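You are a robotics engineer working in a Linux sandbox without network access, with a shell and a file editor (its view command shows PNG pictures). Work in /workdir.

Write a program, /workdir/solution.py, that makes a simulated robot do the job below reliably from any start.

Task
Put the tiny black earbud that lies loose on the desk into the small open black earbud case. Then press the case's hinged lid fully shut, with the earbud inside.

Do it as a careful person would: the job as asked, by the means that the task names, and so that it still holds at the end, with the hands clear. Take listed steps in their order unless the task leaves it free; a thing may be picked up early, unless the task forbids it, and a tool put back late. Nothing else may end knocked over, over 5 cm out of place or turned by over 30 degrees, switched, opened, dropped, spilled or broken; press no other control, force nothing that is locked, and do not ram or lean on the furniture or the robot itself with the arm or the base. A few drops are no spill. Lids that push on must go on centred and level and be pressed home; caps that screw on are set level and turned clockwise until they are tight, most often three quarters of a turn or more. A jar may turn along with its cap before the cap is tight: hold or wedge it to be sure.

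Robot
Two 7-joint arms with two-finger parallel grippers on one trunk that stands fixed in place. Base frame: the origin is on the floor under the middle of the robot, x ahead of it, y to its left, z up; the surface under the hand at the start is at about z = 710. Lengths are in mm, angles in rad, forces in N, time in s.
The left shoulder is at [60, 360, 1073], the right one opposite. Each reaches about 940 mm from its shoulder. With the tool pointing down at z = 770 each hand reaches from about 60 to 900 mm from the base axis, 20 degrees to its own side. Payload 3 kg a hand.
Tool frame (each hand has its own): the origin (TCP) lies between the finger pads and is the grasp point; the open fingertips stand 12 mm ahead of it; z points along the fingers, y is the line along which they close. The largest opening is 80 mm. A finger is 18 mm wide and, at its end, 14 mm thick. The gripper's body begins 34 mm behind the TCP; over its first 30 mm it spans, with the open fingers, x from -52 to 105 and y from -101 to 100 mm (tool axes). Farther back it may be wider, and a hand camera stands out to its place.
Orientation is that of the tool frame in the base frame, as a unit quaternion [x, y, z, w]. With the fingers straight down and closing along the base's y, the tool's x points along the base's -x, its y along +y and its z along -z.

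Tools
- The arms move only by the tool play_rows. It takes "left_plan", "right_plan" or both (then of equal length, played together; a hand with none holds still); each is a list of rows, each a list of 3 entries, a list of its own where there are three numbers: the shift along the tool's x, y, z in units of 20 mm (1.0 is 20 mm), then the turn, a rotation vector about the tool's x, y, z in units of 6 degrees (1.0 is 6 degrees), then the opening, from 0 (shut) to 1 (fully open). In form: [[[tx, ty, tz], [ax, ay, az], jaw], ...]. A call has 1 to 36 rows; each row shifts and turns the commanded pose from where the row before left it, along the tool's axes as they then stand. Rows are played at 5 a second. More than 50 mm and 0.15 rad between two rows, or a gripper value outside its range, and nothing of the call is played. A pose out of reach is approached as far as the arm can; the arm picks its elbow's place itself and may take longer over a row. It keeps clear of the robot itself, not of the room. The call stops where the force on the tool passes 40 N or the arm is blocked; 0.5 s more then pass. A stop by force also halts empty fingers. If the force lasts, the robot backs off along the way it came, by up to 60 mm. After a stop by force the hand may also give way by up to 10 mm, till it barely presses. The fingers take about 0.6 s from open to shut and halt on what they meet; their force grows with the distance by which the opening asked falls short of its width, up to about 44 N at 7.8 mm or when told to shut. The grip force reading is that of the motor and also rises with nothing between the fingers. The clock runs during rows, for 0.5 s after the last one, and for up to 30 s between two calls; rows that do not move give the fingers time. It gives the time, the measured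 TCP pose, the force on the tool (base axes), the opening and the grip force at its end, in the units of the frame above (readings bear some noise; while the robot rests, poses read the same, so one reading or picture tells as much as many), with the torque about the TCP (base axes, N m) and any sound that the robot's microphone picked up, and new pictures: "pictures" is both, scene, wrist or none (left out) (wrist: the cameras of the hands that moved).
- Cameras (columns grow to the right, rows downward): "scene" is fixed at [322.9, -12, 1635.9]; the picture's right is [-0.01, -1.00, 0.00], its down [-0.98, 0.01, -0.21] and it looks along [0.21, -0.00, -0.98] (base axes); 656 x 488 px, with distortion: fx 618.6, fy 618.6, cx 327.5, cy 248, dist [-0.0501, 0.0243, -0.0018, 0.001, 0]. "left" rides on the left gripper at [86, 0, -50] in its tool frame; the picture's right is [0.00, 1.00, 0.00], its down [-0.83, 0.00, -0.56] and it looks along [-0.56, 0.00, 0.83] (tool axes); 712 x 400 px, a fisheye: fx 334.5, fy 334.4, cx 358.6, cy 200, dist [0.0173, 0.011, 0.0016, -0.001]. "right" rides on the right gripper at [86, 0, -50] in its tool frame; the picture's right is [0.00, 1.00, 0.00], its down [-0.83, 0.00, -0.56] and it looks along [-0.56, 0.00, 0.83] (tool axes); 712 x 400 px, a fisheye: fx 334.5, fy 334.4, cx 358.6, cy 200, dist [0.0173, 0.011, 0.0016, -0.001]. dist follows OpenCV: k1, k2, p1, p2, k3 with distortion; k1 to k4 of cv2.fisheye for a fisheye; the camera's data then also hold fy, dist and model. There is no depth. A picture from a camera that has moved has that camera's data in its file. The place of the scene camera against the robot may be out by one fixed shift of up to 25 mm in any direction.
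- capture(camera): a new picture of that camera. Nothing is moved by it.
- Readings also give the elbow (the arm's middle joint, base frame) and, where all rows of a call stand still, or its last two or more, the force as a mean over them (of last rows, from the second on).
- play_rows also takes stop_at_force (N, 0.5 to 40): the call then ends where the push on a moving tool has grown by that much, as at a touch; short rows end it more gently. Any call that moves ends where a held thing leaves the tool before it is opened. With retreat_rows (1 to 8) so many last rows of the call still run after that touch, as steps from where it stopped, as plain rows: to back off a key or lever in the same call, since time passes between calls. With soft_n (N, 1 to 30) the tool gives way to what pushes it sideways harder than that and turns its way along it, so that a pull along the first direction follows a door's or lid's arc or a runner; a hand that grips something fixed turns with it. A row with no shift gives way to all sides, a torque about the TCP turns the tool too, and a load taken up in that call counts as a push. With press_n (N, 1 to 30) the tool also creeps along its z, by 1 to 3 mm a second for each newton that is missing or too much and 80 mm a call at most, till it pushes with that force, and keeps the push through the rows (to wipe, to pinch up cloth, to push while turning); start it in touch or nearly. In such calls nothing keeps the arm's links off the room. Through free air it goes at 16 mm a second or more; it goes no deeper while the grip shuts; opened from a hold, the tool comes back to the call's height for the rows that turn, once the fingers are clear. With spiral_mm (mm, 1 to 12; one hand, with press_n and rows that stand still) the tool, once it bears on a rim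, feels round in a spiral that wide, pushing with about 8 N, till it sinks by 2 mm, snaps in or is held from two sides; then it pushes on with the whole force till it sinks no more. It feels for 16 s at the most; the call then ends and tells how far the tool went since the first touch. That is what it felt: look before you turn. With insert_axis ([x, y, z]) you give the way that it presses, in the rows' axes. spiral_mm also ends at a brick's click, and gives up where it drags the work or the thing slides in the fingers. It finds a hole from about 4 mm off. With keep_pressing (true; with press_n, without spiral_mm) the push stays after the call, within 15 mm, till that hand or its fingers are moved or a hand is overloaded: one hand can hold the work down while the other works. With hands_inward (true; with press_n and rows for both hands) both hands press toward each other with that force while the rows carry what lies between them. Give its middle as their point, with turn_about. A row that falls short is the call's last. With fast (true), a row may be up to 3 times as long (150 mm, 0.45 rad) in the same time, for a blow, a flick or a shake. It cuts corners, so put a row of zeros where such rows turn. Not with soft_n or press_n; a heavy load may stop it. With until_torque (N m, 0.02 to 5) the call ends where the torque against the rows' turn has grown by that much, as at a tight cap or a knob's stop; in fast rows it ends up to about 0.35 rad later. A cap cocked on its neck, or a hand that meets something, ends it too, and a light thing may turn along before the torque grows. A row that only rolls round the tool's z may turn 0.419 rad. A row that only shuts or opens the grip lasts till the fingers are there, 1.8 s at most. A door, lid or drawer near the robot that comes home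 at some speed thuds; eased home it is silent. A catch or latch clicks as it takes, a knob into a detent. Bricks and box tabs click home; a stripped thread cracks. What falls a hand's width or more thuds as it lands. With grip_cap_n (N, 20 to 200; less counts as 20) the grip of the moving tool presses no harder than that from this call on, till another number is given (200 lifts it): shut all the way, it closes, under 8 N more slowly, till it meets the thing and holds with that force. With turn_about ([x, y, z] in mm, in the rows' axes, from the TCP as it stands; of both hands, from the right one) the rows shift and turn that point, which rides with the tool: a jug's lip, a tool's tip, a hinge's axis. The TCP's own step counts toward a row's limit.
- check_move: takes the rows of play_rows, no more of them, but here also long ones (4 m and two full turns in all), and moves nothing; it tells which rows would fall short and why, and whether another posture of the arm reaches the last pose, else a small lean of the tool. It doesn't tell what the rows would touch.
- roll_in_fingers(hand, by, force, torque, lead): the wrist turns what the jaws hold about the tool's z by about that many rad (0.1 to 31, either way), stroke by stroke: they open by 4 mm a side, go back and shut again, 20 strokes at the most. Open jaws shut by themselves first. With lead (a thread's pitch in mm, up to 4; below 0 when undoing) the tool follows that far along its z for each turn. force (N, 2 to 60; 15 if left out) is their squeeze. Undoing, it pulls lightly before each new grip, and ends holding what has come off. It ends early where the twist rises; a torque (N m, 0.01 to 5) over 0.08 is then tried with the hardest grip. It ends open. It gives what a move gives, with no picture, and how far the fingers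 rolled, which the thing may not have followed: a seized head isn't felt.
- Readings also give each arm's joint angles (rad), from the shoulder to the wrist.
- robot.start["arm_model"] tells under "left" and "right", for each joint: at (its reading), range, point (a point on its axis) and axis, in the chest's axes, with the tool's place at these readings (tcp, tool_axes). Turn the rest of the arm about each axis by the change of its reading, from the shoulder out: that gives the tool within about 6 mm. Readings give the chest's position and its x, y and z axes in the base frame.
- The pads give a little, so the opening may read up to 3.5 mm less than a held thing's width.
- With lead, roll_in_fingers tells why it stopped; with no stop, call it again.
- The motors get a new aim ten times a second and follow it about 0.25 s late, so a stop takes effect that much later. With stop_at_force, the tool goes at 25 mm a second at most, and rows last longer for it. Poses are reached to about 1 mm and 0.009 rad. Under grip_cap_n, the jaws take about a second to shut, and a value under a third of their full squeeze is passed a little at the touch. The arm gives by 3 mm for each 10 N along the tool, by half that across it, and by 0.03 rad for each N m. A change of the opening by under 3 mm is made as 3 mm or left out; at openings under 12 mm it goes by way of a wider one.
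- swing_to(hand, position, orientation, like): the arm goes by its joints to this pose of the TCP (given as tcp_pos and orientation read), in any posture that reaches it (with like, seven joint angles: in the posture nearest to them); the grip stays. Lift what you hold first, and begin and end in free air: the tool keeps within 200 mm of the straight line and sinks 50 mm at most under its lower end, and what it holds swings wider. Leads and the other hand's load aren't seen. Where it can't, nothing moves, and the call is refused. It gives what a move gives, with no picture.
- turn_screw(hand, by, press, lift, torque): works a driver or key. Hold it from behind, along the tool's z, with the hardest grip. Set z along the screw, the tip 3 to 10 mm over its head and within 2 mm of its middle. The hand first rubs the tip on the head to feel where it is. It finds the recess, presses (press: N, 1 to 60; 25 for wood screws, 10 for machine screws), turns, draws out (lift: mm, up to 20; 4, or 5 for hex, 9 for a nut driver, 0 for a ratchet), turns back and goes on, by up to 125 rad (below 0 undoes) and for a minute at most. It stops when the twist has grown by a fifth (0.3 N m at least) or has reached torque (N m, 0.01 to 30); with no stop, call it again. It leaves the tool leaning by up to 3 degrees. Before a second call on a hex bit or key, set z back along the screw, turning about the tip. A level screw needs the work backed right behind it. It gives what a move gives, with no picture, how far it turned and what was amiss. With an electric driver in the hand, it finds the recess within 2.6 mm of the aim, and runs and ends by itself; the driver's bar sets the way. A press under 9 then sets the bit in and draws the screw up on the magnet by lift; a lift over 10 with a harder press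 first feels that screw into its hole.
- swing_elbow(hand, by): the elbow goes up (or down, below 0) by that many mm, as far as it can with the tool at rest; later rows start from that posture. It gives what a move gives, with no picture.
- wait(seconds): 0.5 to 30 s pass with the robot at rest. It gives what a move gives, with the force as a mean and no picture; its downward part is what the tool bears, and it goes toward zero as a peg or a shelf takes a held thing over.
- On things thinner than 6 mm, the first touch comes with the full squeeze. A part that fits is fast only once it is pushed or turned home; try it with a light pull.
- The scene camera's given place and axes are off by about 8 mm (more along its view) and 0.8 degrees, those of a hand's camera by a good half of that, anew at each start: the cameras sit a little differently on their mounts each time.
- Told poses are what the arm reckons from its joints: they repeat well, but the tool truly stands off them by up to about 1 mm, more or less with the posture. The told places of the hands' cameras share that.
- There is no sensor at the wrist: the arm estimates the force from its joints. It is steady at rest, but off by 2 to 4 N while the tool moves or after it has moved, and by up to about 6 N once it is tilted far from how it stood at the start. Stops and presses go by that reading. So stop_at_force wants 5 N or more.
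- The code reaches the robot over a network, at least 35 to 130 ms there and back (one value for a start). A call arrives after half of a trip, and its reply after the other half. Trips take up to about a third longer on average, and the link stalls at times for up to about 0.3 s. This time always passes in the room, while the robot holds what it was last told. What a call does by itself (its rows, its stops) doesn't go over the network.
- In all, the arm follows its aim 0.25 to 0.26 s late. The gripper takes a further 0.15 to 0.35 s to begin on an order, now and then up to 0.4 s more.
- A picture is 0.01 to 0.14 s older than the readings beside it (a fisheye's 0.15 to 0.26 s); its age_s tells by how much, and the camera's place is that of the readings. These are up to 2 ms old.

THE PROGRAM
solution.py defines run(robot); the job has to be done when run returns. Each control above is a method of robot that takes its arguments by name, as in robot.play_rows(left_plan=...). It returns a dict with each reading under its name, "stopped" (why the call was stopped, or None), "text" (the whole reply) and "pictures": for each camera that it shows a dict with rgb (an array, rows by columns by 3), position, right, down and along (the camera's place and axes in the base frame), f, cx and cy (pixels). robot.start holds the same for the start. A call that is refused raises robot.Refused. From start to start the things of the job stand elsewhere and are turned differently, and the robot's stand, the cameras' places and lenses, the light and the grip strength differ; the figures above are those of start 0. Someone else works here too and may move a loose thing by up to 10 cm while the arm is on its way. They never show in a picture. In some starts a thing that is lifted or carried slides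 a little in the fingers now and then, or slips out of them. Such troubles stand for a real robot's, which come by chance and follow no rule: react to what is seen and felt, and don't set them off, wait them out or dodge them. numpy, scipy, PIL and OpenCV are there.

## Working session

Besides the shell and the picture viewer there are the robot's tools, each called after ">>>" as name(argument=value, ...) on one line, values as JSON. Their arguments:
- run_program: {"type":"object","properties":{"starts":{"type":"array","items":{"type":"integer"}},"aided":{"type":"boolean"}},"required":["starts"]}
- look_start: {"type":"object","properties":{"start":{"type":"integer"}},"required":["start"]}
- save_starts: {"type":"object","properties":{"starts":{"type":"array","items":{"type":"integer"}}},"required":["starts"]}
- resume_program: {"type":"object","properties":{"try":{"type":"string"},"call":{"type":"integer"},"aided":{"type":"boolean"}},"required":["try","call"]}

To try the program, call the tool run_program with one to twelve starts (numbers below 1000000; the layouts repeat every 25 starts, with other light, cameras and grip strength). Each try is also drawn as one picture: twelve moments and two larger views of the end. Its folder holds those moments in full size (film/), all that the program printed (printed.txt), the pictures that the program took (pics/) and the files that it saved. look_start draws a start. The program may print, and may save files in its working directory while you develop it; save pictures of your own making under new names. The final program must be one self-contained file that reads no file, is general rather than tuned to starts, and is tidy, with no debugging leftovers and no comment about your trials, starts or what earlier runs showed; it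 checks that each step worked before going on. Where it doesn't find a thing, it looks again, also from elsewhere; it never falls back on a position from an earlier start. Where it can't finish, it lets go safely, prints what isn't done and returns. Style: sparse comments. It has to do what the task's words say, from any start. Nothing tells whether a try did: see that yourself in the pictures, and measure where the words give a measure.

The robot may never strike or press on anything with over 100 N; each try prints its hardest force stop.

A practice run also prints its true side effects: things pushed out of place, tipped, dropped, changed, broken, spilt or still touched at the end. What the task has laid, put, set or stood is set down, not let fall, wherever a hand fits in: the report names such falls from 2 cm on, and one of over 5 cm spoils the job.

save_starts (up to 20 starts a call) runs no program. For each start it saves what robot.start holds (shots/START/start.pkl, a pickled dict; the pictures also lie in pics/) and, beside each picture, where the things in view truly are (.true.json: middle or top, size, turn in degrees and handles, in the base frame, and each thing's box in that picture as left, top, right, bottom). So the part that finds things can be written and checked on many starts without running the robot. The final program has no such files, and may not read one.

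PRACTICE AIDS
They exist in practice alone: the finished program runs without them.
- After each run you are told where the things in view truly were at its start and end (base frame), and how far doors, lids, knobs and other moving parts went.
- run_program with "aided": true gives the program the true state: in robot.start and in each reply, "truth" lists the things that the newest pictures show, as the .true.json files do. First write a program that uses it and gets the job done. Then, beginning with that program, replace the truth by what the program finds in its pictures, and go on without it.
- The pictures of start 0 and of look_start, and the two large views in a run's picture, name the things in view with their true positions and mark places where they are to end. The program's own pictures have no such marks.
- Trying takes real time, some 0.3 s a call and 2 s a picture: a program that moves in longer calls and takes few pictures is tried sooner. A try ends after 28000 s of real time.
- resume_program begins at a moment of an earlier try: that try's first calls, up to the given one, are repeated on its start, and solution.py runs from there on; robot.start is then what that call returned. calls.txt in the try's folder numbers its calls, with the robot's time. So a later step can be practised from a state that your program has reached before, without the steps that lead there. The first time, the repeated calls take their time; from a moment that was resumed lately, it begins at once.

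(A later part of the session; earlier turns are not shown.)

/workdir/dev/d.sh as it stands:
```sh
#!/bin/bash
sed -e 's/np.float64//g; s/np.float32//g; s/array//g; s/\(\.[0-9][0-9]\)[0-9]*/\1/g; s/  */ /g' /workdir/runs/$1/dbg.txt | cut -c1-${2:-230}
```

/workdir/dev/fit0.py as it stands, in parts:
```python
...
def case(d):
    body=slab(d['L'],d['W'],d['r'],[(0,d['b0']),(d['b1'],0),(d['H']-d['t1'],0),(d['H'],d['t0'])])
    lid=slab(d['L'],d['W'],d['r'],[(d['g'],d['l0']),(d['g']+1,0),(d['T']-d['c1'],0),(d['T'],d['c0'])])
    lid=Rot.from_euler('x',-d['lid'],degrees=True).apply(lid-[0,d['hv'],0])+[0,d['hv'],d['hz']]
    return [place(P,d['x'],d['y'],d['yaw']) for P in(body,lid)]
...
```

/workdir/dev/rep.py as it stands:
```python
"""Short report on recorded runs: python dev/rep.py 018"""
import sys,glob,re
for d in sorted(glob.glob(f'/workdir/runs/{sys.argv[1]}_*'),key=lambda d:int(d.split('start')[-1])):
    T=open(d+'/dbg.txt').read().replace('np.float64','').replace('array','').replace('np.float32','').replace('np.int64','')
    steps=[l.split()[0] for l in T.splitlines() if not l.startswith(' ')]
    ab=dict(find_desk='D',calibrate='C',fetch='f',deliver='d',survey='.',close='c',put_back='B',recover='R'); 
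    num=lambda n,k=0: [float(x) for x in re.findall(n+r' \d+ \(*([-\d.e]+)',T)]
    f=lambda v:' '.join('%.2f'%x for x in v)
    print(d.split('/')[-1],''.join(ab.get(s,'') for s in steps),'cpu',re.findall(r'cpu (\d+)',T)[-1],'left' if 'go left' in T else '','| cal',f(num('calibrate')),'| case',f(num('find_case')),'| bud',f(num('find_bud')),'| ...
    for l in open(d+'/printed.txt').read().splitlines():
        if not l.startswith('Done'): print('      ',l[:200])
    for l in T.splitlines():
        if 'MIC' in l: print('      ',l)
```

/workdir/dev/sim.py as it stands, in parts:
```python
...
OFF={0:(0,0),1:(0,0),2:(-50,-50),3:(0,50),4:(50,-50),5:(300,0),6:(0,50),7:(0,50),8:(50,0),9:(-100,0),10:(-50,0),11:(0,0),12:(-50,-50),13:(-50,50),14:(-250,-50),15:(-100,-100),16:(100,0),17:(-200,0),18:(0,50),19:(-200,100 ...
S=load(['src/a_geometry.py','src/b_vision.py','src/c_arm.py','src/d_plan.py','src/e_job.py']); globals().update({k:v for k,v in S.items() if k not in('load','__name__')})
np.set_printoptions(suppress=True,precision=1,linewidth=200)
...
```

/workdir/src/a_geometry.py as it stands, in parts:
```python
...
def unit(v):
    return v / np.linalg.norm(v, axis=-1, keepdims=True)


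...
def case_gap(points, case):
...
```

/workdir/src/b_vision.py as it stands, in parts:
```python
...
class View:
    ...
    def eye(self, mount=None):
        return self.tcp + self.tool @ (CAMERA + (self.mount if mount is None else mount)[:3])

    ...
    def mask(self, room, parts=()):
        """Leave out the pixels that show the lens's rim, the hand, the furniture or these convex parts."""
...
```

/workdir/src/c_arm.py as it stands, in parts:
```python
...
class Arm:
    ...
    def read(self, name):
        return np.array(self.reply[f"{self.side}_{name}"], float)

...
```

>>> run_program(starts=[104,107,109,114,117,119], aided=true)

```text
start 104: the program crashed; ended at 162 s after 102 calls; force stops 0; side effects: earbud case was pushed out of place; picture: runs/023_start104/film.png
truly, at the start (base frame, mm): earbud middle [644.0, -54.0, 716.0], turned 143.0 degrees; earbud case middle [554.0, -12.0, 720.0], turned 176.0 degrees; earbud case lid middle [552.0, -39.0, 747.0], turned to 100.0 degrees (shut 0.0, open 100.0); microphone mute button middle [621.0, 91.0, 893.0], slid to -0.0 (shut 0.0, open 2.0); microphone forearm middle [706.0, 190.0, 884.0], turned to -0.0 degrees (shut -40.0, open 60.0); microphone arm middle [635.0, 196.0, 813.0], turned to 0.0 degrees (shut -50.0, open 15.0); microphone middle [614.0, 74.0, 860.0], turned to -0.0 degrees (shut -10.0, open 45.0); left ctrl key middle [606.0, -346.0, 729.0], slid to -0.0 (shut 0.0, open 3.0); left shift key middle [625.0, -355.0, 730.0], slid to -0.0 (shut 0.0, open 3.0); sys key middle [606.0, -370.0, 729.0], slid to -0.0 (shut 0.0, open 3.0); caps key middle [644.0, -351.0, 731.0], slid to -0.0 (shut 0.0, open 3.0); tab key middle [663.0, -348.0, 732.0], slid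 to -0.0 (shut 0.0, open 3.0); left alt key middle [606.0, -393.0, 729.0], slid to -0.0 (shut 0.0, open 3.0); z key middle [625.0, -386.0, 730.0], slid to -0.0 (shut 0.0, open 3.0); a key middle [644.0, -377.0, 731.0], slid to -0.0 (shut 0.0, open 3.0); tick key middle [682.0, -343.0, 733.0], slid to -0.0 (shut 0.0, open 3.0)
truly, at the end (base frame, mm): earbud middle [658.0, -54.0, 720.0], turned 149.0 degrees; earbud case middle [657.0, -57.0, 720.0], turned 139.0 degrees; earbud case lid middle [639.0, -77.0, 747.0], turned to 100.0 degrees (shut 0.0, open 100.0); steel tumbler middle [811.0, -44.0, 796.0], turned -90.0 degrees; microphone middle [614.0, 74.0, 860.0], turned to -0.0 degrees (shut -10.0, open 45.0); microphone mute button middle [621.0, 91.0, 893.0], slid to -0.0 (shut 0.0, open 2.0); brown phone middle [857.0, -209.0, 828.0], turned 1.0 degrees; microphone arm middle [635.0, 196.0, 813.0], turned to 0.0 degrees (shut -50.0, open 15.0); microphone forearm middle [706.0, 190.0, 884.0], turned to -0.0 degrees (shut -40.0, open 60.0); tick key middle [682.0, -343.0, 733.0], slid to -0.0 (shut 0.0, open 3.0); esc key middle [701.0, -343.0, 734.0], slid to -0.0 (shut 0.0, open 3.0); tab key middle [663.0, -348.0, 732.0], slid to -0.0 (shut 0.0, open 3.0); caps key middle [644.0, -351.0, 731.0], slid to -0.0 (shut 0.0, open 3.0); left ctrl key middle [606.0, -346.0, 729.0], slid to -0.0 (shut 0.0, open 3.0); left shift key middle [625.0, -355.0, 730.0], slid to -0.0 (shut 0.0, open 3.0); one key middle [682.0, -362.0, 733.0], slid to -0.0 (shut 0.0, open 3.0)
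truly, parts that move: earbud case lid turns from 0 (shut) to 100 (open) degrees: 100 at the start, 100 to 100 on the way, 100 at the end; microphone mute button slides from 0 (shut) to 2 (open) mm: -0 at the start, -0 to -0 on the way, -0 at the end; microphone forearm turns from -40 (shut) to 60 (open) degrees: -0 at the start, -0 to -0 on the way, -0 at the end; microphone arm turns from -50 (shut) to 15 (open) degrees: 0 at the start, 0 to 0 on the way, 0 at the end; microphone turns from -10 (shut) to 45 (open) degrees: -0 at the start, -0 to -0 on the way, -0 at the end; left ctrl key slides from 0 (shut) to 3 (open) mm: -0 at the start, -0 to -0 on the way, -0 at the end; left shift key slides from 0 (shut) to 3 (open) mm: -0 at the start, -0 to -0 on the way, -0 at the end; sys key slides from 0 (shut) to 3 (open) mm: -0 at the start, -0 to -0 on the way, -0 at the end
Trying again: the case is not seen where it was.
Traceback (most recent call last):
  File "solution.py", line 1521, in run
    try: _run(Tap(robot))
         ~~~~^^^^^^^^^^^^
  File "solution.py", line 1461, in run
    job.work()
    ~~~~~~~~^^
  File "solution.py", line 1440, in work
    step()
    ~~~~^^
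  File "solution.py", line 1265, in survey
    self.search([view])
    ~~~~~~~~~~~^^^^^^^^
  File "solution.py", line 1254, in search
    self.glimpse = max(self.glimpse, filled(views[-1], self.case))
                                     ~~~~~~^^^^^^^^^^^^^^^^^^^^^^
  File "solution.py", line 1476, in g
    r = f(*a, **k); dbg('    ', name, len(LOG) - 1, r); return r
  File "solution.py", line 581, in filled
    shaded = case_gap(case[:3] + shifts + [0, 0, 8] + np.multiply.outer(range(0, 70, 2), unit(view.eye() - case[:3])), case)
                      ~~~~~~~~~~~~~~~~~~~~~~~~~~~~~~^~~~~~~~~~~~~~~~~~~~~~~~~~~~~~~~~~~~~~~~~~~~~~~~~~~~~~~~~~~~~~~~~
ValueError: operands could not be broadcast together with shapes (555,3) (35,3)

start 107: the program crashed; ended at 74 s after 37 calls; force stops 0; side effects: none; picture: runs/023_start107/film.png
truly, at the start (base frame, mm): earbud middle [683.0, 115.0, 716.0], turned -28.0 degrees; earbud case middle [608.0, 5.0, 720.0], turned -133.0 degrees; earbud case lid middle [628.0, -14.0, 747.0], turned to 100.0 degrees (shut 0.0, open 100.0); microphone mute button middle [571.0, 190.0, 893.0], slid to -0.0 (shut 0.0, open 2.0); microphone forearm middle [656.0, 290.0, 884.0], turned to -0.0 degrees (shut -40.0, open 60.0); microphone middle [564.0, 174.0, 860.0], turned to -0.0 degrees (shut -10.0, open 45.0); microphone arm middle [585.0, 296.0, 813.0], turned to 0.0 degrees (shut -50.0, open 15.0); left ctrl key middle [556.0, -246.0, 729.0], slid to -0.0 (shut 0.0, open 3.0); left shift key middle [575.0, -255.0, 730.0], slid to -0.0 (shut 0.0, open 3.0); sys key middle [556.0, -270.0, 729.0], slid to -0.0 (shut 0.0, open 3.0); caps key middle [594.0, -251.0, 731.0], slid to -0.0 (shut 0.0, open 3.0); z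 key middle [575.0, -286.0, 730.0], slid to -0.0 (shut 0.0, open 3.0); left alt key middle [556.0, -293.0, 729.0], slid to -0.0 (shut 0.0, open 3.0); a key middle [594.0, -277.0, 731.0], slid to -0.0 (shut 0.0, open 3.0); tab key middle [613.0, -248.0, 732.0], slid to -0.0 (shut 0.0, open 3.0); q key middle [613.0, -272.0, 732.0], slid to -0.0 (shut 0.0, open 3.0)
truly, at the end (base frame, mm): earbud middle [604.0, 9.0, 720.0], turned -42.0 degrees; earbud case middle [608.0, 5.0, 720.0], turned -132.0 degrees; earbud case lid middle [628.0, -13.0, 747.0], turned to 100.0 degrees (shut 0.0, open 100.0); steel tumbler middle [761.0, 56.0, 796.0], turned -90.0 degrees; microphone middle [564.0, 174.0, 860.0], turned to -0.0 degrees (shut -10.0, open 45.0); microphone mute button middle [571.0, 190.0, 893.0], slid to -0.0 (shut 0.0, open 2.0); brown phone middle [807.0, -109.0, 828.0], turned 1.0 degrees; tick key middle [632.0, -244.0, 733.0], slid to -0.0 (shut 0.0, open 3.0); esc key middle [651.0, -244.0, 734.0], slid to -0.0 (shut 0.0, open 3.0); tab key middle [613.0, -248.0, 732.0], slid to -0.0 (shut 0.0, open 3.0); left ctrl key middle [556.0, -246.0, 729.0], slid to -0.0 (shut 0.0, open 3.0); caps key middle [594.0, -251.0, 731.0], slid to -0.0 (shut 0.0, open 3.0); left shift key middle [575.0, -255.0, 730.0], slid to -0.0 (shut 0.0, open 3.0); one key middle [632.0, -263.0, 733.0], slid to -0.0 (shut 0.0, open 3.0); function one key middle [651.0, -263.0, 734.0], slid to -0.0 (shut 0.0, open 3.0); q key middle [613.0, -272.0, 732.0], slid to -0.0 (shut 0.0, open 3.0)
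truly, parts that move: earbud case lid turns from 0 (shut) to 100 (open) degrees: 100 at the start, 100 to 100 on the way, 100 at the end; microphone mute button slides from 0 (shut) to 2 (open) mm: -0 at the start, -0 to -0 on the way, -0 at the end; microphone forearm turns from -40 (shut) to 60 (open) degrees: -0 at the start, -0 to -0 on the way, -0 at the end; microphone turns from -10 (shut) to 45 (open) degrees: -0 at the start, -0 to -0 on the way, -0 at the end; microphone arm turns from -50 (shut) to 15 (open) degrees: 0 at the start, 0 to 0 on the way, 0 at the end; left ctrl key slides from 0 (shut) to 3 (open) mm: -0 at the start, -0 to -0 on the way, -0 at the end; left shift key slides from 0 (shut) to 3 (open) mm: -0 at the start, -0 to -0 on the way, -0 at the end; sys key slides from 0 (shut) to 3 (open) mm: -0 at the start, -0 to -0 on the way, -0 at the end
Traceback (most recent call last):
  File "solution.py", line 1521, in run
    try: _run(Tap(robot))
         ~~~~^^^^^^^^^^^^
  File "solution.py", line 1461, in run
    job.work()
    ~~~~~~~~^^
  File "solution.py", line 1440, in work
    step()
    ~~~~^^
  File "solution.py", line 1265, in survey
    self.search([view])
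    ~~~~~~~~~~~^^^^^^^^
  File "solution.py", line 1254, in search
    self.glimpse = max(self.glimpse, filled(views[-1], self.case))
                                     ~~~~~~^^^^^^^^^^^^^^^^^^^^^^
  File "solution.py", line 1476, in g
    r = f(*a, **k); dbg('    ', name, len(LOG) - 1, r); return r
  File "solution.py", line 581, in filled
    shaded = case_gap(case[:3] + shifts + [0, 0, 8] + np.multiply.outer(range(0, 70, 2), unit(view.eye() - case[:3])), case)
                      ~~~~~~~~~~~~~~~~~~~~~~~~~~~~~~^~~~~~~~~~~~~~~~~~~~~~~~~~~~~~~~~~~~~~~~~~~~~~~~~~~~~~~~~~~~~~~~~
ValueError: operands could not be broadcast together with shapes (555,3) (35,3)

start 109: the program crashed; ended at 108 s after 60 calls; force stops 0; side effects: none; picture: runs/023_start109/film.png
truly, at the start (base frame, mm): earbud middle [567.0, 13.0, 716.0], turned -142.0 degrees; earbud case middle [473.0, 2.0, 720.0], turned 171.0 degrees; earbud case lid middle [469.0, -25.0, 747.0], turned to 100.0 degrees (shut 0.0, open 100.0); microphone forearm middle [556.0, 240.0, 884.0], turned to -0.0 degrees (shut -40.0, open 60.0); microphone arm middle [485.0, 246.0, 813.0], turned to 0.0 degrees (shut -50.0, open 15.0); microphone mute button middle [471.0, 140.0, 893.0], slid to -0.0 (shut 0.0, open 2.0); microphone middle [464.0, 124.0, 860.0], turned to -0.0 degrees (shut -10.0, open 45.0); headset middle [550.0, 385.0, 801.0], turned -90.0 degrees; brown phone middle [707.0, -159.0, 828.0], turned 1.0 degrees; tick key middle [532.0, -294.0, 733.0], slid to -0.0 (shut 0.0, open 3.0); tab key middle [513.0, -298.0, 732.0], slid to -0.0 (shut 0.0, open 3.0); esc key middle [551.0, -294.0, 734.0], slid to -0.0 (shut 0.0, open 3.0); caps key middle [494.0, -301.0, 731.0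], slid to -0.0 (shut 0.0, open 3.0); one key middle [532.0, -313.0, 733.0], slid to -0.0 (shut 0.0, open 3.0); function one key middle [551.0, -313.0, 734.0], slid to -0.0 (shut 0.0, open 3.0); q key middle [513.0, -322.0, 732.0], slid to -0.0 (shut 0.0, open 3.0)
truly, at the end (base frame, mm): earbud middle [484.0, 0.0, 720.0], turned -107.0 degrees; earbud case middle [473.0, 2.0, 720.0], turned 171.0 degrees; earbud case lid middle [469.0, -25.0, 747.0], turned to 100.0 degrees (shut 0.0, open 100.0); microphone middle [464.0, 124.0, 860.0], turned to -0.0 degrees (shut -10.0, open 45.0); steel tumbler middle [661.0, 6.0, 796.0], turned -90.0 degrees; microphone mute button middle [471.0, 140.0, 893.0], slid to -0.0 (shut 0.0, open 2.0); microphone arm middle [485.0, 246.0, 813.0], turned to 0.0 degrees (shut -50.0, open 15.0); brown phone middle [707.0, -159.0, 828.0], turned 1.0 degrees; microphone forearm middle [556.0, 240.0, 884.0], turned to -0.0 degrees (shut -40.0, open 60.0); tick key middle [532.0, -294.0, 733.0], slid to -0.0 (shut 0.0, open 3.0); esc key middle [551.0, -294.0, 734.0], slid to -0.0 (shut 0.0, open 3.0); tab key middle [513.0, -298.0, 732.0], slid to -0.0 (shut 0.0, open 3.0); left ctrl key middle [456.0, -296.0, 729.0], slid to -0.0 (shut 0.0, open 3.0); caps key middle [494.0, -301.0, 731.0], slid to -0.0 (shut 0.0, open 3.0); left shift key middle [475.0, -305.0, 730.0], slid to -0.0 (shut 0.0, open 3.0); one key middle [532.0, -313.0, 733.0], slid to -0.0 (shut 0.0, open 3.0)
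truly, parts that move: earbud case lid turns from 0 (shut) to 100 (open) degrees: 100 at the start, 100 to 100 on the way, 100 at the end; microphone forearm turns from -40 (shut) to 60 (open) degrees: -0 at the start, -0 to -0 on the way, -0 at the end; microphone arm turns from -50 (shut) to 15 (open) degrees: 0 at the start, 0 to 0 on the way, 0 at the end; microphone mute button slides from 0 (shut) to 2 (open) mm: -0 at the start, -0 to -0 on the way, -0 at the end; microphone turns from -10 (shut) to 45 (open) degrees: -0 at the start, -0 to -0 on the way, -0 at the end; tick key slides from 0 (shut) to 3 (open) mm: -0 at the start, -0 to -0 on the way, -0 at the end; tab key slides from 0 (shut) to 3 (open) mm: -0 at the start, -0 to -0 on the way, -0 at the end; esc key slides from 0 (shut) to 3 (open) mm: -0 at the start, -0 to -0 on the way, -0 at the end
Traceback (most recent call last):
  File "solution.py", line 1521, in run
    try: _run(Tap(robot))
         ~~~~^^^^^^^^^^^^
  File "solution.py", line 1461, in run
    job.work()
    ~~~~~~~~^^
  File "solution.py", line 1440, in work
    step()
    ~~~~^^
  File "solution.py", line 1265, in survey
    self.search([view])
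    ~~~~~~~~~~~^^^^^^^^
  File "solution.py", line 1254, in search
    self.glimpse = max(self.glimpse, filled(views[-1], self.case))
                                     ~~~~~~^^^^^^^^^^^^^^^^^^^^^^
  File "solution.py", line 1476, in g
    r = f(*a, **k); dbg('    ', name, len(LOG) - 1, r); return r
  File "solution.py", line 581, in filled
    shaded = case_gap(case[:3] + shifts + [0, 0, 8] + np.multiply.outer(range(0, 70, 2), unit(view.eye() - case[:3])), case)
                      ~~~~~~~~~~~~~~~~~~~~~~~~~~~~~~^~~~~~~~~~~~~~~~~~~~~~~~~~~~~~~~~~~~~~~~~~~~~~~~~~~~~~~~~~~~~~~~~
ValueError: operands could not be broadcast together with shapes (555,3) (35,3)

start 114: the program crashed; ended at 127 s after 78 calls; force stops 0; side effects: none; picture: runs/023_start114/film.png
truly, at the start (base frame, mm): earbud middle [202.0, -49.0, 716.0], turned -121.0 degrees; earbud case middle [415.0, -12.0, 720.0], turned -49.0 degrees; earbud case lid middle [436.0, 6.0, 747.0], turned to 100.0 degrees (shut 0.0, open 100.0); brown phone middle [557.0, -209.0, 828.0], turned 1.0 degrees; lantern dial middle [722.0, 149.0, 848.0], turned to 120.0 degrees (shut 0.0, open 180.0); lantern handle middle [722.0, 149.0, 836.0], turned to 0.0 degrees (shut -80.0, open 80.0); small monitor middle [578.0, -468.0, 846.0], turned to -0.0 degrees (shut 0.0, open 20.0); esc key middle [401.0, -343.0, 734.0], slid to -0.0 (shut 0.0, open 3.0); table lantern middle [722.0, 149.0, 777.0], turned -98.0 degrees; steel tumbler middle [511.0, -44.0, 796.0], turned -90.0 degrees; function one key middle [401.0, -362.0, 734.0], slid to -0.0 (shut 0.0, open 3.0); small monitor stand middle [600.0, -468.0, 756.0], turned -90.0 degrees; function two key middle [401.0, -381.0, 734.0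], slid to -0.0 (shut 0.0, open 3.0); microphone forearm middle [406.0, 190.0, 884.0], turned to -0.0 degrees (shut -40.0, open 60.0); tick key middle [382.0, -343.0, 733.0], slid to -0.0 (shut 0.0, open 3.0); wide monitor middle [695.0, -474.0, 1135.0], turned to 0.0 degrees (shut -5.0, open 5.0)
truly, at the end (base frame, mm): earbud middle [415.0, -13.0, 720.0], turned -159.0 degrees; earbud case middle [415.0, -12.0, 720.0], turned -49.0 degrees; earbud case lid middle [436.0, 6.0, 747.0], turned to 100.0 degrees (shut 0.0, open 100.0); microphone middle [314.0, 74.0, 860.0], turned to -0.0 degrees (shut -10.0, open 45.0); microphone mute button middle [321.0, 91.0, 893.0], slid to -0.0 (shut 0.0, open 2.0); steel tumbler middle [511.0, -44.0, 796.0], turned -90.0 degrees; microphone forearm middle [406.0, 190.0, 884.0], turned to -0.0 degrees (shut -40.0, open 60.0); microphone arm middle [335.0, 196.0, 813.0], turned to 0.0 degrees (shut -50.0, open 15.0); brown phone middle [557.0, -209.0, 828.0], turned 1.0 degrees; headset middle [400.0, 335.0, 801.0], turned -90.0 degrees; lantern dial middle [722.0, 149.0, 848.0], turned to 120.0 degrees (shut 0.0, open 180.0); lantern handle middle [722.0, 149.0, 836.0], turned to 0.0 degrees (shut -80.0, open 80.0); esc key middle [401.0, -343.0, 734.0], slid to -0.0 (shut 0.0, open 3.0); tick key middle [382.0, -343.0, 733.0], slid to -0.0 (shut 0.0, open 3.0); tab key middle [363.0, -348.0, 732.0], slid to -0.0 (shut 0.0, open 3.0); caps key middle [344.0, -351.0, 731.0], slid to -0.0 (shut 0.0, open 3.0)
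truly, parts that move: earbud case lid turns from 0 (shut) to 100 (open) degrees: 100 at the start, 100 to 100 on the way, 100 at the end; lantern dial turns from 0 (shut) to 180 (open) degrees: 120 at the start, 120 to 120 on the way, 120 at the end; lantern handle turns from -80 (shut) to 80 (open) degrees: 0 at the start, 0 to 0 on the way, 0 at the end; small monitor turns from 0 (shut) to 20 (open) degrees: -0 at the start, -0 to -0 on the way, -0 at the end; esc key slides from 0 (shut) to 3 (open) mm: -0 at the start, -0 to -0 on the way, -0 at the end; function one key slides from 0 (shut) to 3 (open) mm: -0 at the start, -0 to -0 on the way, -0 at the end; function two key slides from 0 (shut) to 3 (open) mm: -0 at the start, -0 to -0 on the way, -0 at the end; microphone forearm turns from -40 (shut) to 60 (open) degrees: -0 at the start, -0 to -0 on the way, -0 at the end
Trying again: the arm stopped: stopped in row 5 (right hand): the force on the tool changed by as much as was asked; the commanded pose now lies on the row's line, as far along as the tool got.
Traceback (most recent call last):
  File "solution.py", line 1521, in run
    try: _run(Tap(robot))
         ~~~~^^^^^^^^^^^^
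  File "solution.py", line 1461, in run
    job.work()
    ~~~~~~~~^^
  File "solution.py", line 1440, in work
    step()
    ~~~~^^
  File "solution.py", line 1265, in survey
    self.search([view])
    ~~~~~~~~~~~^^^^^^^^
  File "solution.py", line 1254, in search
    self.glimpse = max(self.glimpse, filled(views[-1], self.case))
                                     ~~~~~~^^^^^^^^^^^^^^^^^^^^^^
  File "solution.py", line 1476, in g
    r = f(*a, **k); dbg('    ', name, len(LOG) - 1, r); return r
  File "solution.py", line 581, in filled
    shaded = case_gap(case[:3] + shifts + [0, 0, 8] + np.multiply.outer(range(0, 70, 2), unit(view.eye() - case[:3])), case)
                      ~~~~~~~~~~~~~~~~~~~~~~~~~~~~~~^~~~~~~~~~~~~~~~~~~~~~~~~~~~~~~~~~~~~~~~~~~~~~~~~~~~~~~~~~~~~~~~~
ValueError: operands could not be broadcast together with shapes (555,3) (35,3)

start 117: the program crashed; ended at 79 s after 43 calls; force stops 0; side effects: none; picture: runs/023_start117/film.png
truly, at the start (base frame, mm): earbud middle [309.0, 120.0, 716.0], turned -55.0 degrees; earbud case middle [398.0, -37.0, 720.0], turned 104.0 degrees; earbud case lid middle [371.0, -44.0, 747.0], turned to 100.0 degrees (shut 0.0, open 100.0); lantern dial middle [772.0, 199.0, 848.0], turned to 120.0 degrees (shut 0.0, open 180.0); lantern handle middle [772.0, 199.0, 836.0], turned to 0.0 degrees (shut -80.0, open 80.0); microphone forearm middle [456.0, 240.0, 884.0], turned to -0.0 degrees (shut -40.0, open 60.0); table lantern middle [772.0, 199.0, 777.0], turned -98.0 degrees; brown phone middle [607.0, -159.0, 828.0], turned 1.0 degrees; microphone mute button middle [371.0, 140.0, 893.0], slid to -0.0 (shut 0.0, open 2.0); steel tumbler middle [561.0, 6.0, 796.0], turned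 -90.0 degrees; microphone arm middle [385.0, 246.0, 813.0], turned to 0.0 degrees (shut -50.0, open 15.0); small monitor middle [628.0, -418.0, 846.0], turned to -0.0 degrees (shut 0.0, open 20.0); microphone middle [364.0, 124.0, 860.0], turned to -0.0 degrees (shut -10.0, open 45.0); wide monitor middle [745.0, -424.0, 1135.0], turned to 0.0 degrees (shut -5.0, open 5.0); headset middle [450.0, 385.0, 801.0], turned -90.0 degrees; esc key middle [451.0, -294.0, 734.0], slid to -0.0 (shut 0.0, open 3.0)
truly, at the end (base frame, mm): earbud case middle [398.0, -37.0, 720.0], turned 104.0 degrees; earbud case lid middle [371.0, -44.0, 747.0], turned to 100.0 degrees (shut 0.0, open 100.0); microphone middle [364.0, 124.0, 860.0], turned to -0.0 degrees (shut -10.0, open 45.0); steel tumbler middle [561.0, 6.0, 796.0], turned -90.0 degrees; microphone mute button middle [371.0, 140.0, 893.0], slid to -0.0 (shut 0.0, open 2.0); left ctrl key middle [356.0, -296.0, 729.0], slid to -0.0 (shut 0.0, open 3.0); caps key middle [394.0, -301.0, 731.0], slid to -0.0 (shut 0.0, open 3.0); tab key middle [413.0, -298.0, 732.0], slid to -0.0 (shut 0.0, open 3.0); tick key middle [432.0, -294.0, 733.0], slid to -0.0 (shut 0.0, open 3.0); left shift key middle [375.0, -305.0, 730.0], slid to -0.0 (shut 0.0, open 3.0); esc key middle [451.0, -294.0, 734.0], slid to -0.0 (shut 0.0, open 3.0); brown phone middle [607.0, -159.0, 828.0], turned 1.0 degrees; sys key middle [356.0, -320.0, 729.0], slid to -0.0 (shut 0.0, open 3.0); one key middle [432.0, -313.0, 733.0], slid to -0.0 (shut 0.0, open 3.0); q key middle [413.0, -322.0, 732.0], slid to -0.0 (shut 0.0, open 3.0); function one key middle [451.0, -313.0, 734.0], slid to -0.0 (shut 0.0, open 3.0)
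truly, parts that move: earbud case lid turns from 0 (shut) to 100 (open) degrees: 100 at the start, 100 to 100 on the way, 100 at the end; lantern dial turns from 0 (shut) to 180 (open) degrees: 120 at the start, 120 to 120 on the way, 120 at the end; lantern handle turns from -80 (shut) to 80 (open) degrees: 0 at the start, 0 to 0 on the way, 0 at the end; microphone forearm turns from -40 (shut) to 60 (open) degrees: -0 at the start, -0 to -0 on the way, -0 at the end; microphone mute button slides from 0 (shut) to 2 (open) mm: -0 at the start, -0 to -0 on the way, -0 at the end; microphone arm turns from -50 (shut) to 15 (open) degrees: 0 at the start, 0 to 0 on the way, 0 at the end; small monitor turns from 0 (shut) to 20 (open) degrees: -0 at the start, -0 to -0 on the way, -0 at the end; microphone turns from -10 (shut) to 45 (open) degrees: -0 at the start, -0 to -0 on the way, -0 at the end
Traceback (most recent call last):
  File "solution.py", line 1521, in run
    try: _run(Tap(robot))
         ~~~~^^^^^^^^^^^^
  File "solution.py", line 1461, in run
    job.work()
    ~~~~~~~~^^
  File "solution.py", line 1440, in work
    step()
    ~~~~^^
  File "solution.py", line 1265, in survey
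    self.search([view])
    ~~~~~~~~~~~^^^^^^^^
  File "solution.py", line 1254, in search
    self.glimpse = max(self.glimpse, filled(views[-1], self.case))
                                     ~~~~~~^^^^^^^^^^^^^^^^^^^^^^
  File "solution.py", line 1476, in g
    r = f(*a, **k); dbg('    ', name, len(LOG) - 1, r); return r
  File "solution.py", line 581, in filled
    shaded = case_gap(case[:3] + shifts + [0, 0, 8] + np.multiply.outer(range(0, 70, 2), unit(view.eye() - case[:3])), case)
                      ~~~~~~~~~~~~~~~~~~~~~~~~~~~~~~^~~~~~~~~~~~~~~~~~~~~~~~~~~~~~~~~~~~~~~~~~~~~~~~~~~~~~~~~~~~~~~~~
ValueError: operands could not be broadcast together with shapes (555,3) (35,3)

start 119: the program crashed; ended at 106 s after 65 calls; force stops 0; side effects: none; picture: runs/023_start119/film.png
truly, at the start (base frame, mm): earbud middle [363.0, 107.0, 716.0], turned -58.0 degrees; earbud case middle [448.0, 143.0, 720.0], turned 89.0 degrees; earbud case lid middle [421.0, 144.0, 747.0], turned to 100.0 degrees (shut 0.0, open 100.0); microphone forearm middle [456.0, 340.0, 884.0], turned to -0.0 degrees (shut -40.0, open 60.0); microphone mute button middle [371.0, 240.0, 893.0], slid to -0.0 (shut 0.0, open 2.0); microphone arm middle [385.0, 346.0, 813.0], turned to 0.0 degrees (shut -50.0, open 15.0); microphone middle [364.0, 224.0, 860.0], turned to -0.0 degrees (shut -10.0, open 45.0); brown phone middle [607.0, -59.0, 828.0], turned 1.0 degrees; headset middle [450.0, 485.0, 801.0], turned -90.0 degrees; steel tumbler middle [561.0, 106.0, 796.0], turned -90.0 degrees; esc key middle [451.0, -194.0, 734.0], slid to -0.0 (shut 0.0, open 3.0); tick key middle [432.0, -194.0, 733.0], slid to -0.0 (shut 0.0, open 3.0); function one key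 middle [451.0, -213.0, 734.0], slid to -0.0 (shut 0.0, open 3.0); tab key middle [413.0, -198.0, 732.0], slid to -0.0 (shut 0.0, open 3.0); one key middle [432.0, -213.0, 733.0], slid to -0.0 (shut 0.0, open 3.0); caps key middle [394.0, -201.0, 731.0], slid to -0.0 (shut 0.0, open 3.0)
truly, at the end (base frame, mm): earbud middle [450.0, 135.0, 720.0], turned 99.0 degrees; earbud case middle [448.0, 143.0, 720.0], turned 89.0 degrees; earbud case lid middle [421.0, 144.0, 747.0], turned to 100.0 degrees (shut 0.0, open 100.0); microphone middle [364.0, 224.0, 860.0], turned to -0.0 degrees (shut -10.0, open 45.0); microphone mute button middle [371.0, 240.0, 893.0], slid to -0.0 (shut 0.0, open 2.0); steel tumbler middle [561.0, 106.0, 796.0], turned -90.0 degrees; microphone forearm middle [456.0, 340.0, 884.0], turned to -0.0 degrees (shut -40.0, open 60.0); microphone arm middle [385.0, 346.0, 813.0], turned to 0.0 degrees (shut -50.0, open 15.0); brown phone middle [607.0, -59.0, 828.0], turned 1.0 degrees; headset middle [450.0, 485.0, 801.0], turned -90.0 degrees; esc key middle [451.0, -194.0, 734.0], slid to -0.0 (shut 0.0, open 3.0); tick key middle [432.0, -194.0, 733.0], slid to -0.0 (shut 0.0, open 3.0); lantern dial middle [772.0, 299.0, 848.0], turned to 120.0 degrees (shut 0.0, open 180.0); lantern handle middle [772.0, 299.0, 836.0], turned to 0.0 degrees (shut -80.0, open 80.0); tab key middle [413.0, -198.0, 732.0], slid to -0.0 (shut 0.0, open 3.0); caps key middle [394.0, -201.0, 731.0], slid to -0.0 (shut 0.0, open 3.0)
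truly, parts that move: earbud case lid turns from 0 (shut) to 100 (open) degrees: 100 at the start, 100 to 100 on the way, 100 at the end; microphone forearm turns from -40 (shut) to 60 (open) degrees: -0 at the start, -0 to -0 on the way, -0 at the end; microphone mute button slides from 0 (shut) to 2 (open) mm: -0 at the start, -0 to -0 on the way, -0 at the end; microphone arm turns from -50 (shut) to 15 (open) degrees: 0 at the start, 0 to 0 on the way, 0 at the end; microphone turns from -10 (shut) to 45 (open) degrees: -0 at the start, -0 to -0 on the way, -0 at the end; esc key slides from 0 (shut) to 3 (open) mm: -0 at the start, -0 to -0 on the way, -0 at the end; tick key slides from 0 (shut) to 3 (open) mm: -0 at the start, -0 to -0 on the way, -0 at the end; function one key slides from 0 (shut) to 3 (open) mm: -0 at the start, -0 to -0 on the way, -0 at the end
Traceback (most recent call last):
  File "solution.py", line 1521, in run
    try: _run(Tap(robot))
         ~~~~^^^^^^^^^^^^
  File "solution.py", line 1461, in run
    job.work()
    ~~~~~~~~^^
  File "solution.py", line 1440, in work
    step()
    ~~~~^^
  File "solution.py", line 1265, in survey
    self.search([view])
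    ~~~~~~~~~~~^^^^^^^^
  File "solution.py", line 1254, in search
    self.glimpse = max(self.glimpse, filled(views[-1], self.case))
                                     ~~~~~~^^^^^^^^^^^^^^^^^^^^^^
  File "solution.py", line 1476, in g
    r = f(*a, **k); dbg('    ', name, len(LOG) - 1, r); return r
  File "solution.py", line 581, in filled
    shaded = case_gap(case[:3] + shifts + [0, 0, 8] + np.multiply.outer(range(0, 70, 2), unit(view.eye() - case[:3])), case)
                      ~~~~~~~~~~~~~~~~~~~~~~~~~~~~~~^~~~~~~~~~~~~~~~~~~~~~~~~~~~~~~~~~~~~~~~~~~~~~~~~~~~~~~~~~~~~~~~~
ValueError: operands could not be broadcast together with shapes (555,3) (35,3)
```

```bash
cd /workdir; export OMP_NUM_THREADS=1; python - <<'E'
def sub(f,a,b):
    s=open(f).read(); assert s.count(a)==1,(f,a,s.count(a)); open(f,'w').write(s.replace(a,b))
sub('src/b_vision.py','''    shaded = case_gap(case[:3] + shifts + [0, 0, 8] + np.multiply.outer(range(0, 70, 2), unit(view.eye() - case[:3])), case)
    shifts, view = shifts[(shaded > 2).all(0)], view.mask(None)
''','''    sight = case[:3] + [0, 0, 8] + np.outer(range(0, 70, 2), unit(view.eye() - case[:3]))
    shifts, view = shifts[(case_gap(sight[:, None] + shifts, case) > 2).all(0)], view.mask(None)
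''')
E
cat dev/vl.py | head -40; cat dev/g3.py | head -40; python dev/rep.py 023 2>&1 | grep -v -e File -e '\^' -e Trace -e '      [ r]' | cut -c1-260; dev/d.sh 023_start114 200 | tail -32
```

```text
import sys,pickle,glob,time,numpy as np,cv2
sys.path.insert(0,'/workdir/dev')
from sheet import sheet
from scipy.spatial.transform import Rotation as Rot
np.set_printoptions(suppress=True,precision=2,linewidth=200)
exec(''.join(open('/workdir/src/'+p).read() for p in ('a_geometry.py','b_vision.py')))
def load(run): return pickle.load(open(f'/workdir/runs/{run}/log.pkl','rb'))
def view_of(e,mount):
    h=e['cam']; r=e['read']
    return View(e['pic'],np.array(r[h+'_tcp_pos'],float),Rot.from_quat(r[h+'_orientation']).as_matrix(),float(r[h+'_width']),mount,bool(e['laden']))
def true_case(e):
    c,l=e['known']['earbud case'],e['known']['earbud case lid']; return np.array([*c['centre'][:2],c['centre'][2]-10,c['yaw'],l['now']],float)
def true_bud(e):
    c=e['known']['earbud']; return np.array([*c['centre'][:2],710,c['yaw']],float)
def draw(e,v,things,g=.6):
    im=(255*(e['pic']['rgb']/255.)**g).astype(np.uint8).copy(); im[~v.clear,2]=160
    for o,p in things:
        for x,y in v.project(o(v,p)[0](p)): 
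            if abs(x)<2000 and abs(y)<2000: cv2.circle(im,(int(x*16),int(y*16)),10,(0,255,0),-1,cv2.LINE_AA,4)
    return im
RUNS=sorted(p.split('/')[-2] for p in glob.glob('/workdir/runs/01[3-9]*/log.pkl'))
from g2 import *
def inside(view,case,m):
    shifts=combine(np.arange(-22,22.1,1.2),np.arange(-8.4,8.5,1.2),[CASE_FLOOR])@turn('z',case[3]).T
    best=np.zeros(4)
    for yaw in range(0,360,20):
        place=np.r_[case[:3],yaw]
        P,N=bud_outline(view,place); P=P(place)+shifts[:,None]
        sh=[view.shade(P+d*N) for d in (-3*m,-m,m,3*m)]
        v=np.nan_to_num(np.tanh((sh[1]-sh[2])/.4)); sharp=np.nan_to_num(np.tanh(((sh[1]-sh[2])-.5*np.maximum(sh[0]-sh[1],0)-.5*np.maximum(sh[2]-sh[3],0))/.4))
        sec=np.sort([s.mean(1) for s in np.array_split(v,6,1)],0); sec2=np.sort([s.mean(1) for s in np.array_split(sharp,6,1)],0)
        best=np.maximum(best,[v.mean(1).max(),sec[:2].mean(0).max(),sharp.mean(1).max(),sec2[:3].mean(0).max()])
    return best
for r,k,v,c,i,bl,eye in data():
    print(r,k,i,inside(v,c,1),inside(v,c,1.5))
023_start104 DCfd.fR.f.fd.fd. cpu 40  | cal 0.92 | case 0.96 0.94 0.90 0.94 0.92 0.93 | bud 0.95 0.93 0.93 0.94 0.32 | slip 0.85 -0.03 0.92 0.92 0.94 0.93 | askew 4 10 0 | filled  | feel
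023_start107 DCfd. cpu 23  | cal 0.91 | case 0.87 0.72 | bud 0.96 0.42 | slip 0.93 0.93 | askew 0 | filled  | feel
023_start109 DCfd.fd. cpu 27  | cal 0.91 | case 0.96 0.94 0.94 | bud 0.96 0.94 0.45 | slip 0.94 0.95 0.92 | askew 1 1 | filled  | feel
023_start114 DCfd.fR.fd. cpu 26  | cal 0.90 | case 0.95 0.93 0.94 0.93 | bud 0.95 0.94 0.94 0.42 | slip 0.50 0.94 0.94 0.88 | askew 10 0 | filled  | feel
023_start117 DC.fd. cpu 23  | cal 0.66 | case 0.72 0.94 | bud 0.66 0.63 0.92 0.41 | slip 0.92 | askew 2 | filled  | feel
023_start119 DCfd.fd. cpu 20  | cal 0.94 | case 0.95 0.92 0.93 | bud 0.96 0.93 0.33 | slip 0.93 0.94 0.74 | askew 3 0 | filled  | feel
 go right ('5', ([263., -68., 724., 210., 0., 22.]))
survey call 24 cpu 16 
 go right ('49', ([410., -15., 892., 210., 22., 60.]))
 truth [415.0, -12.0, 720.0] -49.0 100.0 [262.0, -69.0, 716.0] -85.0
 find_case 5 ((0.93), ([415.01, -12.21, 710. , 311.21, 100.21]))
 find_bud 5 ((0.94), ([260.36, -68.94, 710. , 274.84]))
fetch call 27 cpu 17 
 go right ('8', ([260., -69., 724., 96., 0., 46.]))
 truth [415.0, -12.0, 720.0] -49.0 100.0 [262.0, -69.0, 716.0] -85.0
 slip 6 ((0.93), (0.00), ([1.5, 0. , 0. ]))
 STOP 32 stopped in row 5 (right hand): the force on the tool changed by as much as was asked; the commanded pose now lies on the row's line, as far along as the tool got | clock: 78.6 / left_tcp_pos:
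recover call 32 cpu 20 
survey call 34 cpu 20 
 go right ('54', ([413., 9., 891., 96., 27., 60.]))
 truth [415.0, -12.0, 720.0] -49.0 100.0 [262.0, -69.0, 716.0] -85.0
 find_case 7 ((0.93), ([414.96, -11.91, 710. , 311.06, 99.62]))
 find_bud 7 ((0.94), ([260.58, -68.4 , 710. , 275.41]))
fetch call 37 cpu 22 
 go right ('6', ([261., -68., 724., 96., 0., 46.]))
 truth [415.0, -12.0, 720.0] -49.0 100.0 [262.0, -69.0, 716.0] -85.0
 slip 8 ((0.93), (0.0), ([0.75, 0. , 0. ]))
 truth [415.0, -12.0, 720.0] -49.0 100.0 [262.0, -69.0, 747.0] -84.0
 askew 9 0
deliver call 46 cpu 25 
 go right ('54', ([415., -12., 744., 21., 0., 14.]))
 truth [415.0, -12.0, 720.0] -49.0 100.0 [415.0, -13.0, 747.0] -159.0
 slip 10 ((0.87), (7.95e-05), ([0., 0., 0.]))
survey call 53 cpu 26 
 go right ('43', ([405., -16., 892., 21., 17., 60.]))
 truth [415.0, -12.0, 720.0] -49.0 100.0 [415.0, -13.0, 720.0] -159.0
 find_case 11 ((0.93), ([415.3 , -11.56, 710. , 311.21, 100.13]))
 find_bud 11 ((0.42), ([ 514.41, -149.45, 714. , 213.32]))
```

```bash
cd /workdir; export OMP_NUM_THREADS=1; cat dev/s2.py; cat dev/sheet.py; dev/d.sh 023_start117 200; dev/d.sh 023_start104 170 | head -70
```

```text
from vl import *
for r in sorted(p.split('/')[-2] for p in glob.glob('/workdir/runs/*/log.pkl')):
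    if r[:3]<sys.argv[1]: continue
    last=None
    for k,e in enumerate(load(r)):
        b=e['known']['earbud']; rd=e['read']; h=e['cam']
        if not b or h+'_tcp_pos' not in rd: continue
        R=Rot.from_quat(rd[h+'_orientation']).as_matrix(); yaw=np.degrees(np.arctan2(-R[0,1],R[1,1])); pitch=np.degrees(np.arctan2(R[2,0],-R[2,2]))
        p=(np.array(b['centre'])-rd[h+'_tcp_pos'])@R
        if e['tag'] in('fetch','bud') and np.linalg.norm(p)<70: last='pitch %.0f open %.0f aside %.0f dyaw %.0f'%(pitch,rd[h+'_width'],p[1],wrap(b['yaw']-yaw,180)); exp=np.array([0,0,6-1.5-tip_drop(pitch)])@tool_axes(np.array([0,0,0,0,pitch]))
        if e['laden'] and last: print(r,k,last,'| off',(p-exp).round(1),'w',rd[h+'_width'],'dyaw %.0f'%wrap(b['yaw']-yaw,180)); last=None
import sys,pickle,cv2,numpy as np
def sheet(ims,out,cols=2,labels=None):
    h=max(i.shape[0] for i in ims); w=max(i.shape[1] for i in ims); rows=-(-len(ims)//cols)
    S=np.zeros((rows*h,cols*w,3),np.uint8)
    for k,i in enumerate(ims):
        i=np.ascontiguousarray(i if i.ndim==3 else np.dstack([i]*3)).astype(np.uint8)
        if labels: cv2.putText(i,str(labels[k]),(4,14),0,.5,(0,255,0),1)
        S[k//cols*h:k//cols*h+i.shape[0],k%cols*w:k%cols*w+i.shape[1]]=i
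    cv2.imwrite(out,S[...,::-1])
if __name__=='__main__':
    L=pickle.load(open(f'/workdir/runs/{sys.argv[1]}/log.pkl','rb')); ks=[int(a) for a in sys.argv[2:]] or range(1,len(L))
    sheet([L[k]['pic']['rgb'].copy() for k in ks],'/tmp/sheet.png',2,[f"{k} {L[k]['tag']}" for k in ks])
find_desk call 0 cpu 1 
 truth [398.0, -37.0, 720.0] 104.0 100.0 [309.0, 120.0, 716.0] -55.0
calibrate call 5 cpu 2 [ 245. -100. 710. 0.]
 go right ('5', ([ 332., 10., 1022., 0., 20., 44.]))
 truth [398.0, -37.0, 720.0] 104.0 100.0 [309.0, 120.0, 716.0] -55.0
 go right ('5', ([375., -63., 926., 90., 0., 10.]))
 truth [398.0, -37.0, 720.0] 104.0 100.0 [309.0, 120.0, 716.0] -55.0
 calibrate 2 ((0.65), ([235.32, -93.06, 710. , -1.14]))
 find_case 2 ((0.71), ([393.68, -40.39, 710. , 104.86, 88.08]))
 find_bud 2 ((0.66), ([306.07, 118.15, 710. , 311.88]))
survey call 11 cpu 9 
 go right ('18', ([394., -57., 818., 90., 2., 60.]))
 truth [398.0, -37.0, 720.0] 104.0 100.0 [309.0, 120.0, 716.0] -55.0
 find_bud 3 ((0.62), ([312.53, 117.16, 710. , 181.28]))
 go right ('4', ([393., -40., 857., 170., 17., 60.]))
 truth [398.0, -37.0, 720.0] 104.0 100.0 [309.0, 120.0, 716.0] -55.0
 find_bud 4 ((0.92), ([314.64, 121.12, 710. , 304.48]))
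fetch call 17 cpu 10 
 go right ('92', ([297., 134., 726., 234., 42., 80.]))
 truth [398.0, -37.0, 720.0] 104.0 100.0 [309.0, 120.0, 716.0] -55.0
 slip 5 ((0.91), (0.02), ([-4.5 , -0.75, 0. ]))
 truth [398.0, -37.0, 720.0] 104.0 100.0 [275.0, 110.0, 741.0] -35.0
 askew 6 2
deliver call 26 cpu 21 
 go right ('6', ([277., -9., 727., 210., 42., 17.]))
survey call 30 cpu 23 
 go right ('18', ([359., -60., 812., 210., 32., 60.]))
 truth [398.0, -37.0, 720.0] 104.0 100.0 None None
 find_case 7 ((0.94), ([399.24, -36.78, 710. , 102.85, 102.83]))
 find_bud 7 ((0.40), ([286.38, -95.88, 714. , 74.29]))
find_desk call 0 cpu 1 
 truth [554.0, -12.0, 720.0] 176.0 100.0 [644.0, -54.0, 716.0] 143.0
calibrate call 5 cpu 2 [ 495. -150. 710. 0.]
 go right ('5', ([ 582., -40., 1022., 0., 20., 44.]))
 truth [554.0, -12.0, 720.0] 176.0 100.0 [644.0, -54.0, 716.0] 143.0
 go right ('5', ([ 625., -113., 926., 90., 0., 10.]))
 truth [554.0, -12.0, 720.0] 176.0 100.0 [644.0, -54.0, 716.0] 143.0
 calibrate 2 ((0.92), ([ 492.88, -143.18, 710. , -0.12]))
 find_case 2 ((0.96), ([553.65, -12.73, 710. , 176.27, 99.13]))
 find_bud 2 ((0.95), ([643.75, -54.54, 710. , 145.59]))
fetch call 11 cpu 4 
 go right ('10', ([644., -55., 726., 156., -24., 46.]))
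 truth [554.0, -12.0, 720.0] 176.0 100.0 [644.0, -54.0, 716.0] 143.0
 slip 3 ((0.84), (0.0), ([-0.75, 0.75, 0. ]))
 truth [554.0, -12.0, 720.0] 176.0 100.0 [644.0, -55.0, 746.0] 155.0
 askew 4 4
deliver call 20 cpu 14 
 go right ('4', ([623., -98., 727., 150., -24., 14.]))
survey call 24 cpu 15 
 go right ('50', ([515., -2., 812., 165., 32., 60.]))
 truth [554.0, -12.0, 720.0] 176.0 100.0 [624.0, -100.0, 716.0] 149.0
 find_case 5 ((0.94), ([554.42, -12.23, 710. , 176.14, 100.98]))
 find_bud 5 ((0.93), ([ 624.93, -100.82, 710. , 150.3 ]))
fetch call 27 cpu 17 
 go right ('12', ([492., -70., 752., 156., 24., 80.]))
 truth [642.0, -8.0, 720.0] 152.0 100.0 [624.0, -100.0, 716.0] 149.0
 slip 6 ((-0.02), (0.12), ([0., 0., 0.]))
recover call 30 cpu 27 
survey call 31 cpu 27 
 go right ('33', ([518., 4., 812., 156., 32., 60.]))
 truth [642.0, -8.0, 720.0] 152.0 100.0 [624.0, -100.0, 716.0] 149.0
 find_case 7 ((0.89), ([643. , -9.28, 710. , 151.31, 100.86]))
 find_bud 7 ((0.93), ([ 624.58, -101.03, 710. , 149.64]))
fetch call 34 cpu 28 
 go right ('40', ([ 675., -118., 751., 1., 12., 80.]))
 truth [642.0, -8.0, 720.0] 152.0 100.0 [624.0, -100.0, 716.0] 149.0
 slip 8 ((0.92), (0.0), ([-0.75, 0. , 0. ]))
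survey call 40 cpu 32 
 go right ('18', ([668., -55., 846., 1., 17., 60.]))
 truth [657.0, -57.0, 720.0] 139.0 100.0 [624.0, -100.0, 716.0] 149.0
 find_case 9 ((0.93), ([656.69, -57.11, 710. , 139.13, 100.84]))
fetch call 43 cpu 33 
 go right ('9', ([ 625., -101., 726., 54., -18., 46.]))
 truth [657.0, -57.0, 720.0] 139.0 100.0 [624.0, -100.0, 716.0] 149.0
 slip 10 ((0.92), (0.0), ([-0.75, 0. , 0. ]))
 truth [657.0, -57.0, 720.0] 139.0 100.0 [625.0, -99.0, 746.0] 143.0
 askew 11 10
deliver call 52 cpu 35 
 go right ('4', ([553., -98., 726., 60., -18., 17.]))
survey call 56 cpu 36 
 go right ('28', ([639., -88., 814., 60., -8., 60.]))
 truth [657.0, -57.0, 720.0] 139.0 100.0 [553.0, -95.0, 716.0] 150.0
 find_case 12 ((0.91), ([657.02, -57.5 , 710. , 138.66, 101.16]))
 find_bud 12 ((0.93), ([552.87, -95.41, 710. , 150.81]))
fetch call 59 cpu 37 
 go right ('7', ([553., -95., 726., 60., -18., 46.]))
 truth [657.0, -57.0, 720.0] 139.0 100.0 [553.0, -95.0, 716.0] 150.0
 slip 13 ((0.94), (0.00), ([0., 0., 0.]))
 truth [657.0, -57.0, 720.0] 139.0 100.0 [552.0, -94.0, 746.0] 150.0
 askew 14 0
deliver call 68 cpu 39 
 go right ('28', ([658., -56., 743., 59., -18., 17.]))
 truth [657.0, -57.0, 720.0] 139.0 100.0 None None
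 slip 15 ((0.92), (0.0), ([0., 0., 0.]))
survey call 75 cpu 40 
 go right ('19', ([670., -68., 818., 139., 2., 60.]))
 truth [657.0, -57.0, 720.0] 139.0 100.0 [658.0, -54.0, 720.0] 149.0
 find_case 16 ((0.92), ([656.75, -57.01, 710. , 139.14, 100.69]))
 find_bud 16 ((0.31), ([ 713.95, -150.75, 714. , 90.6 ]))
```

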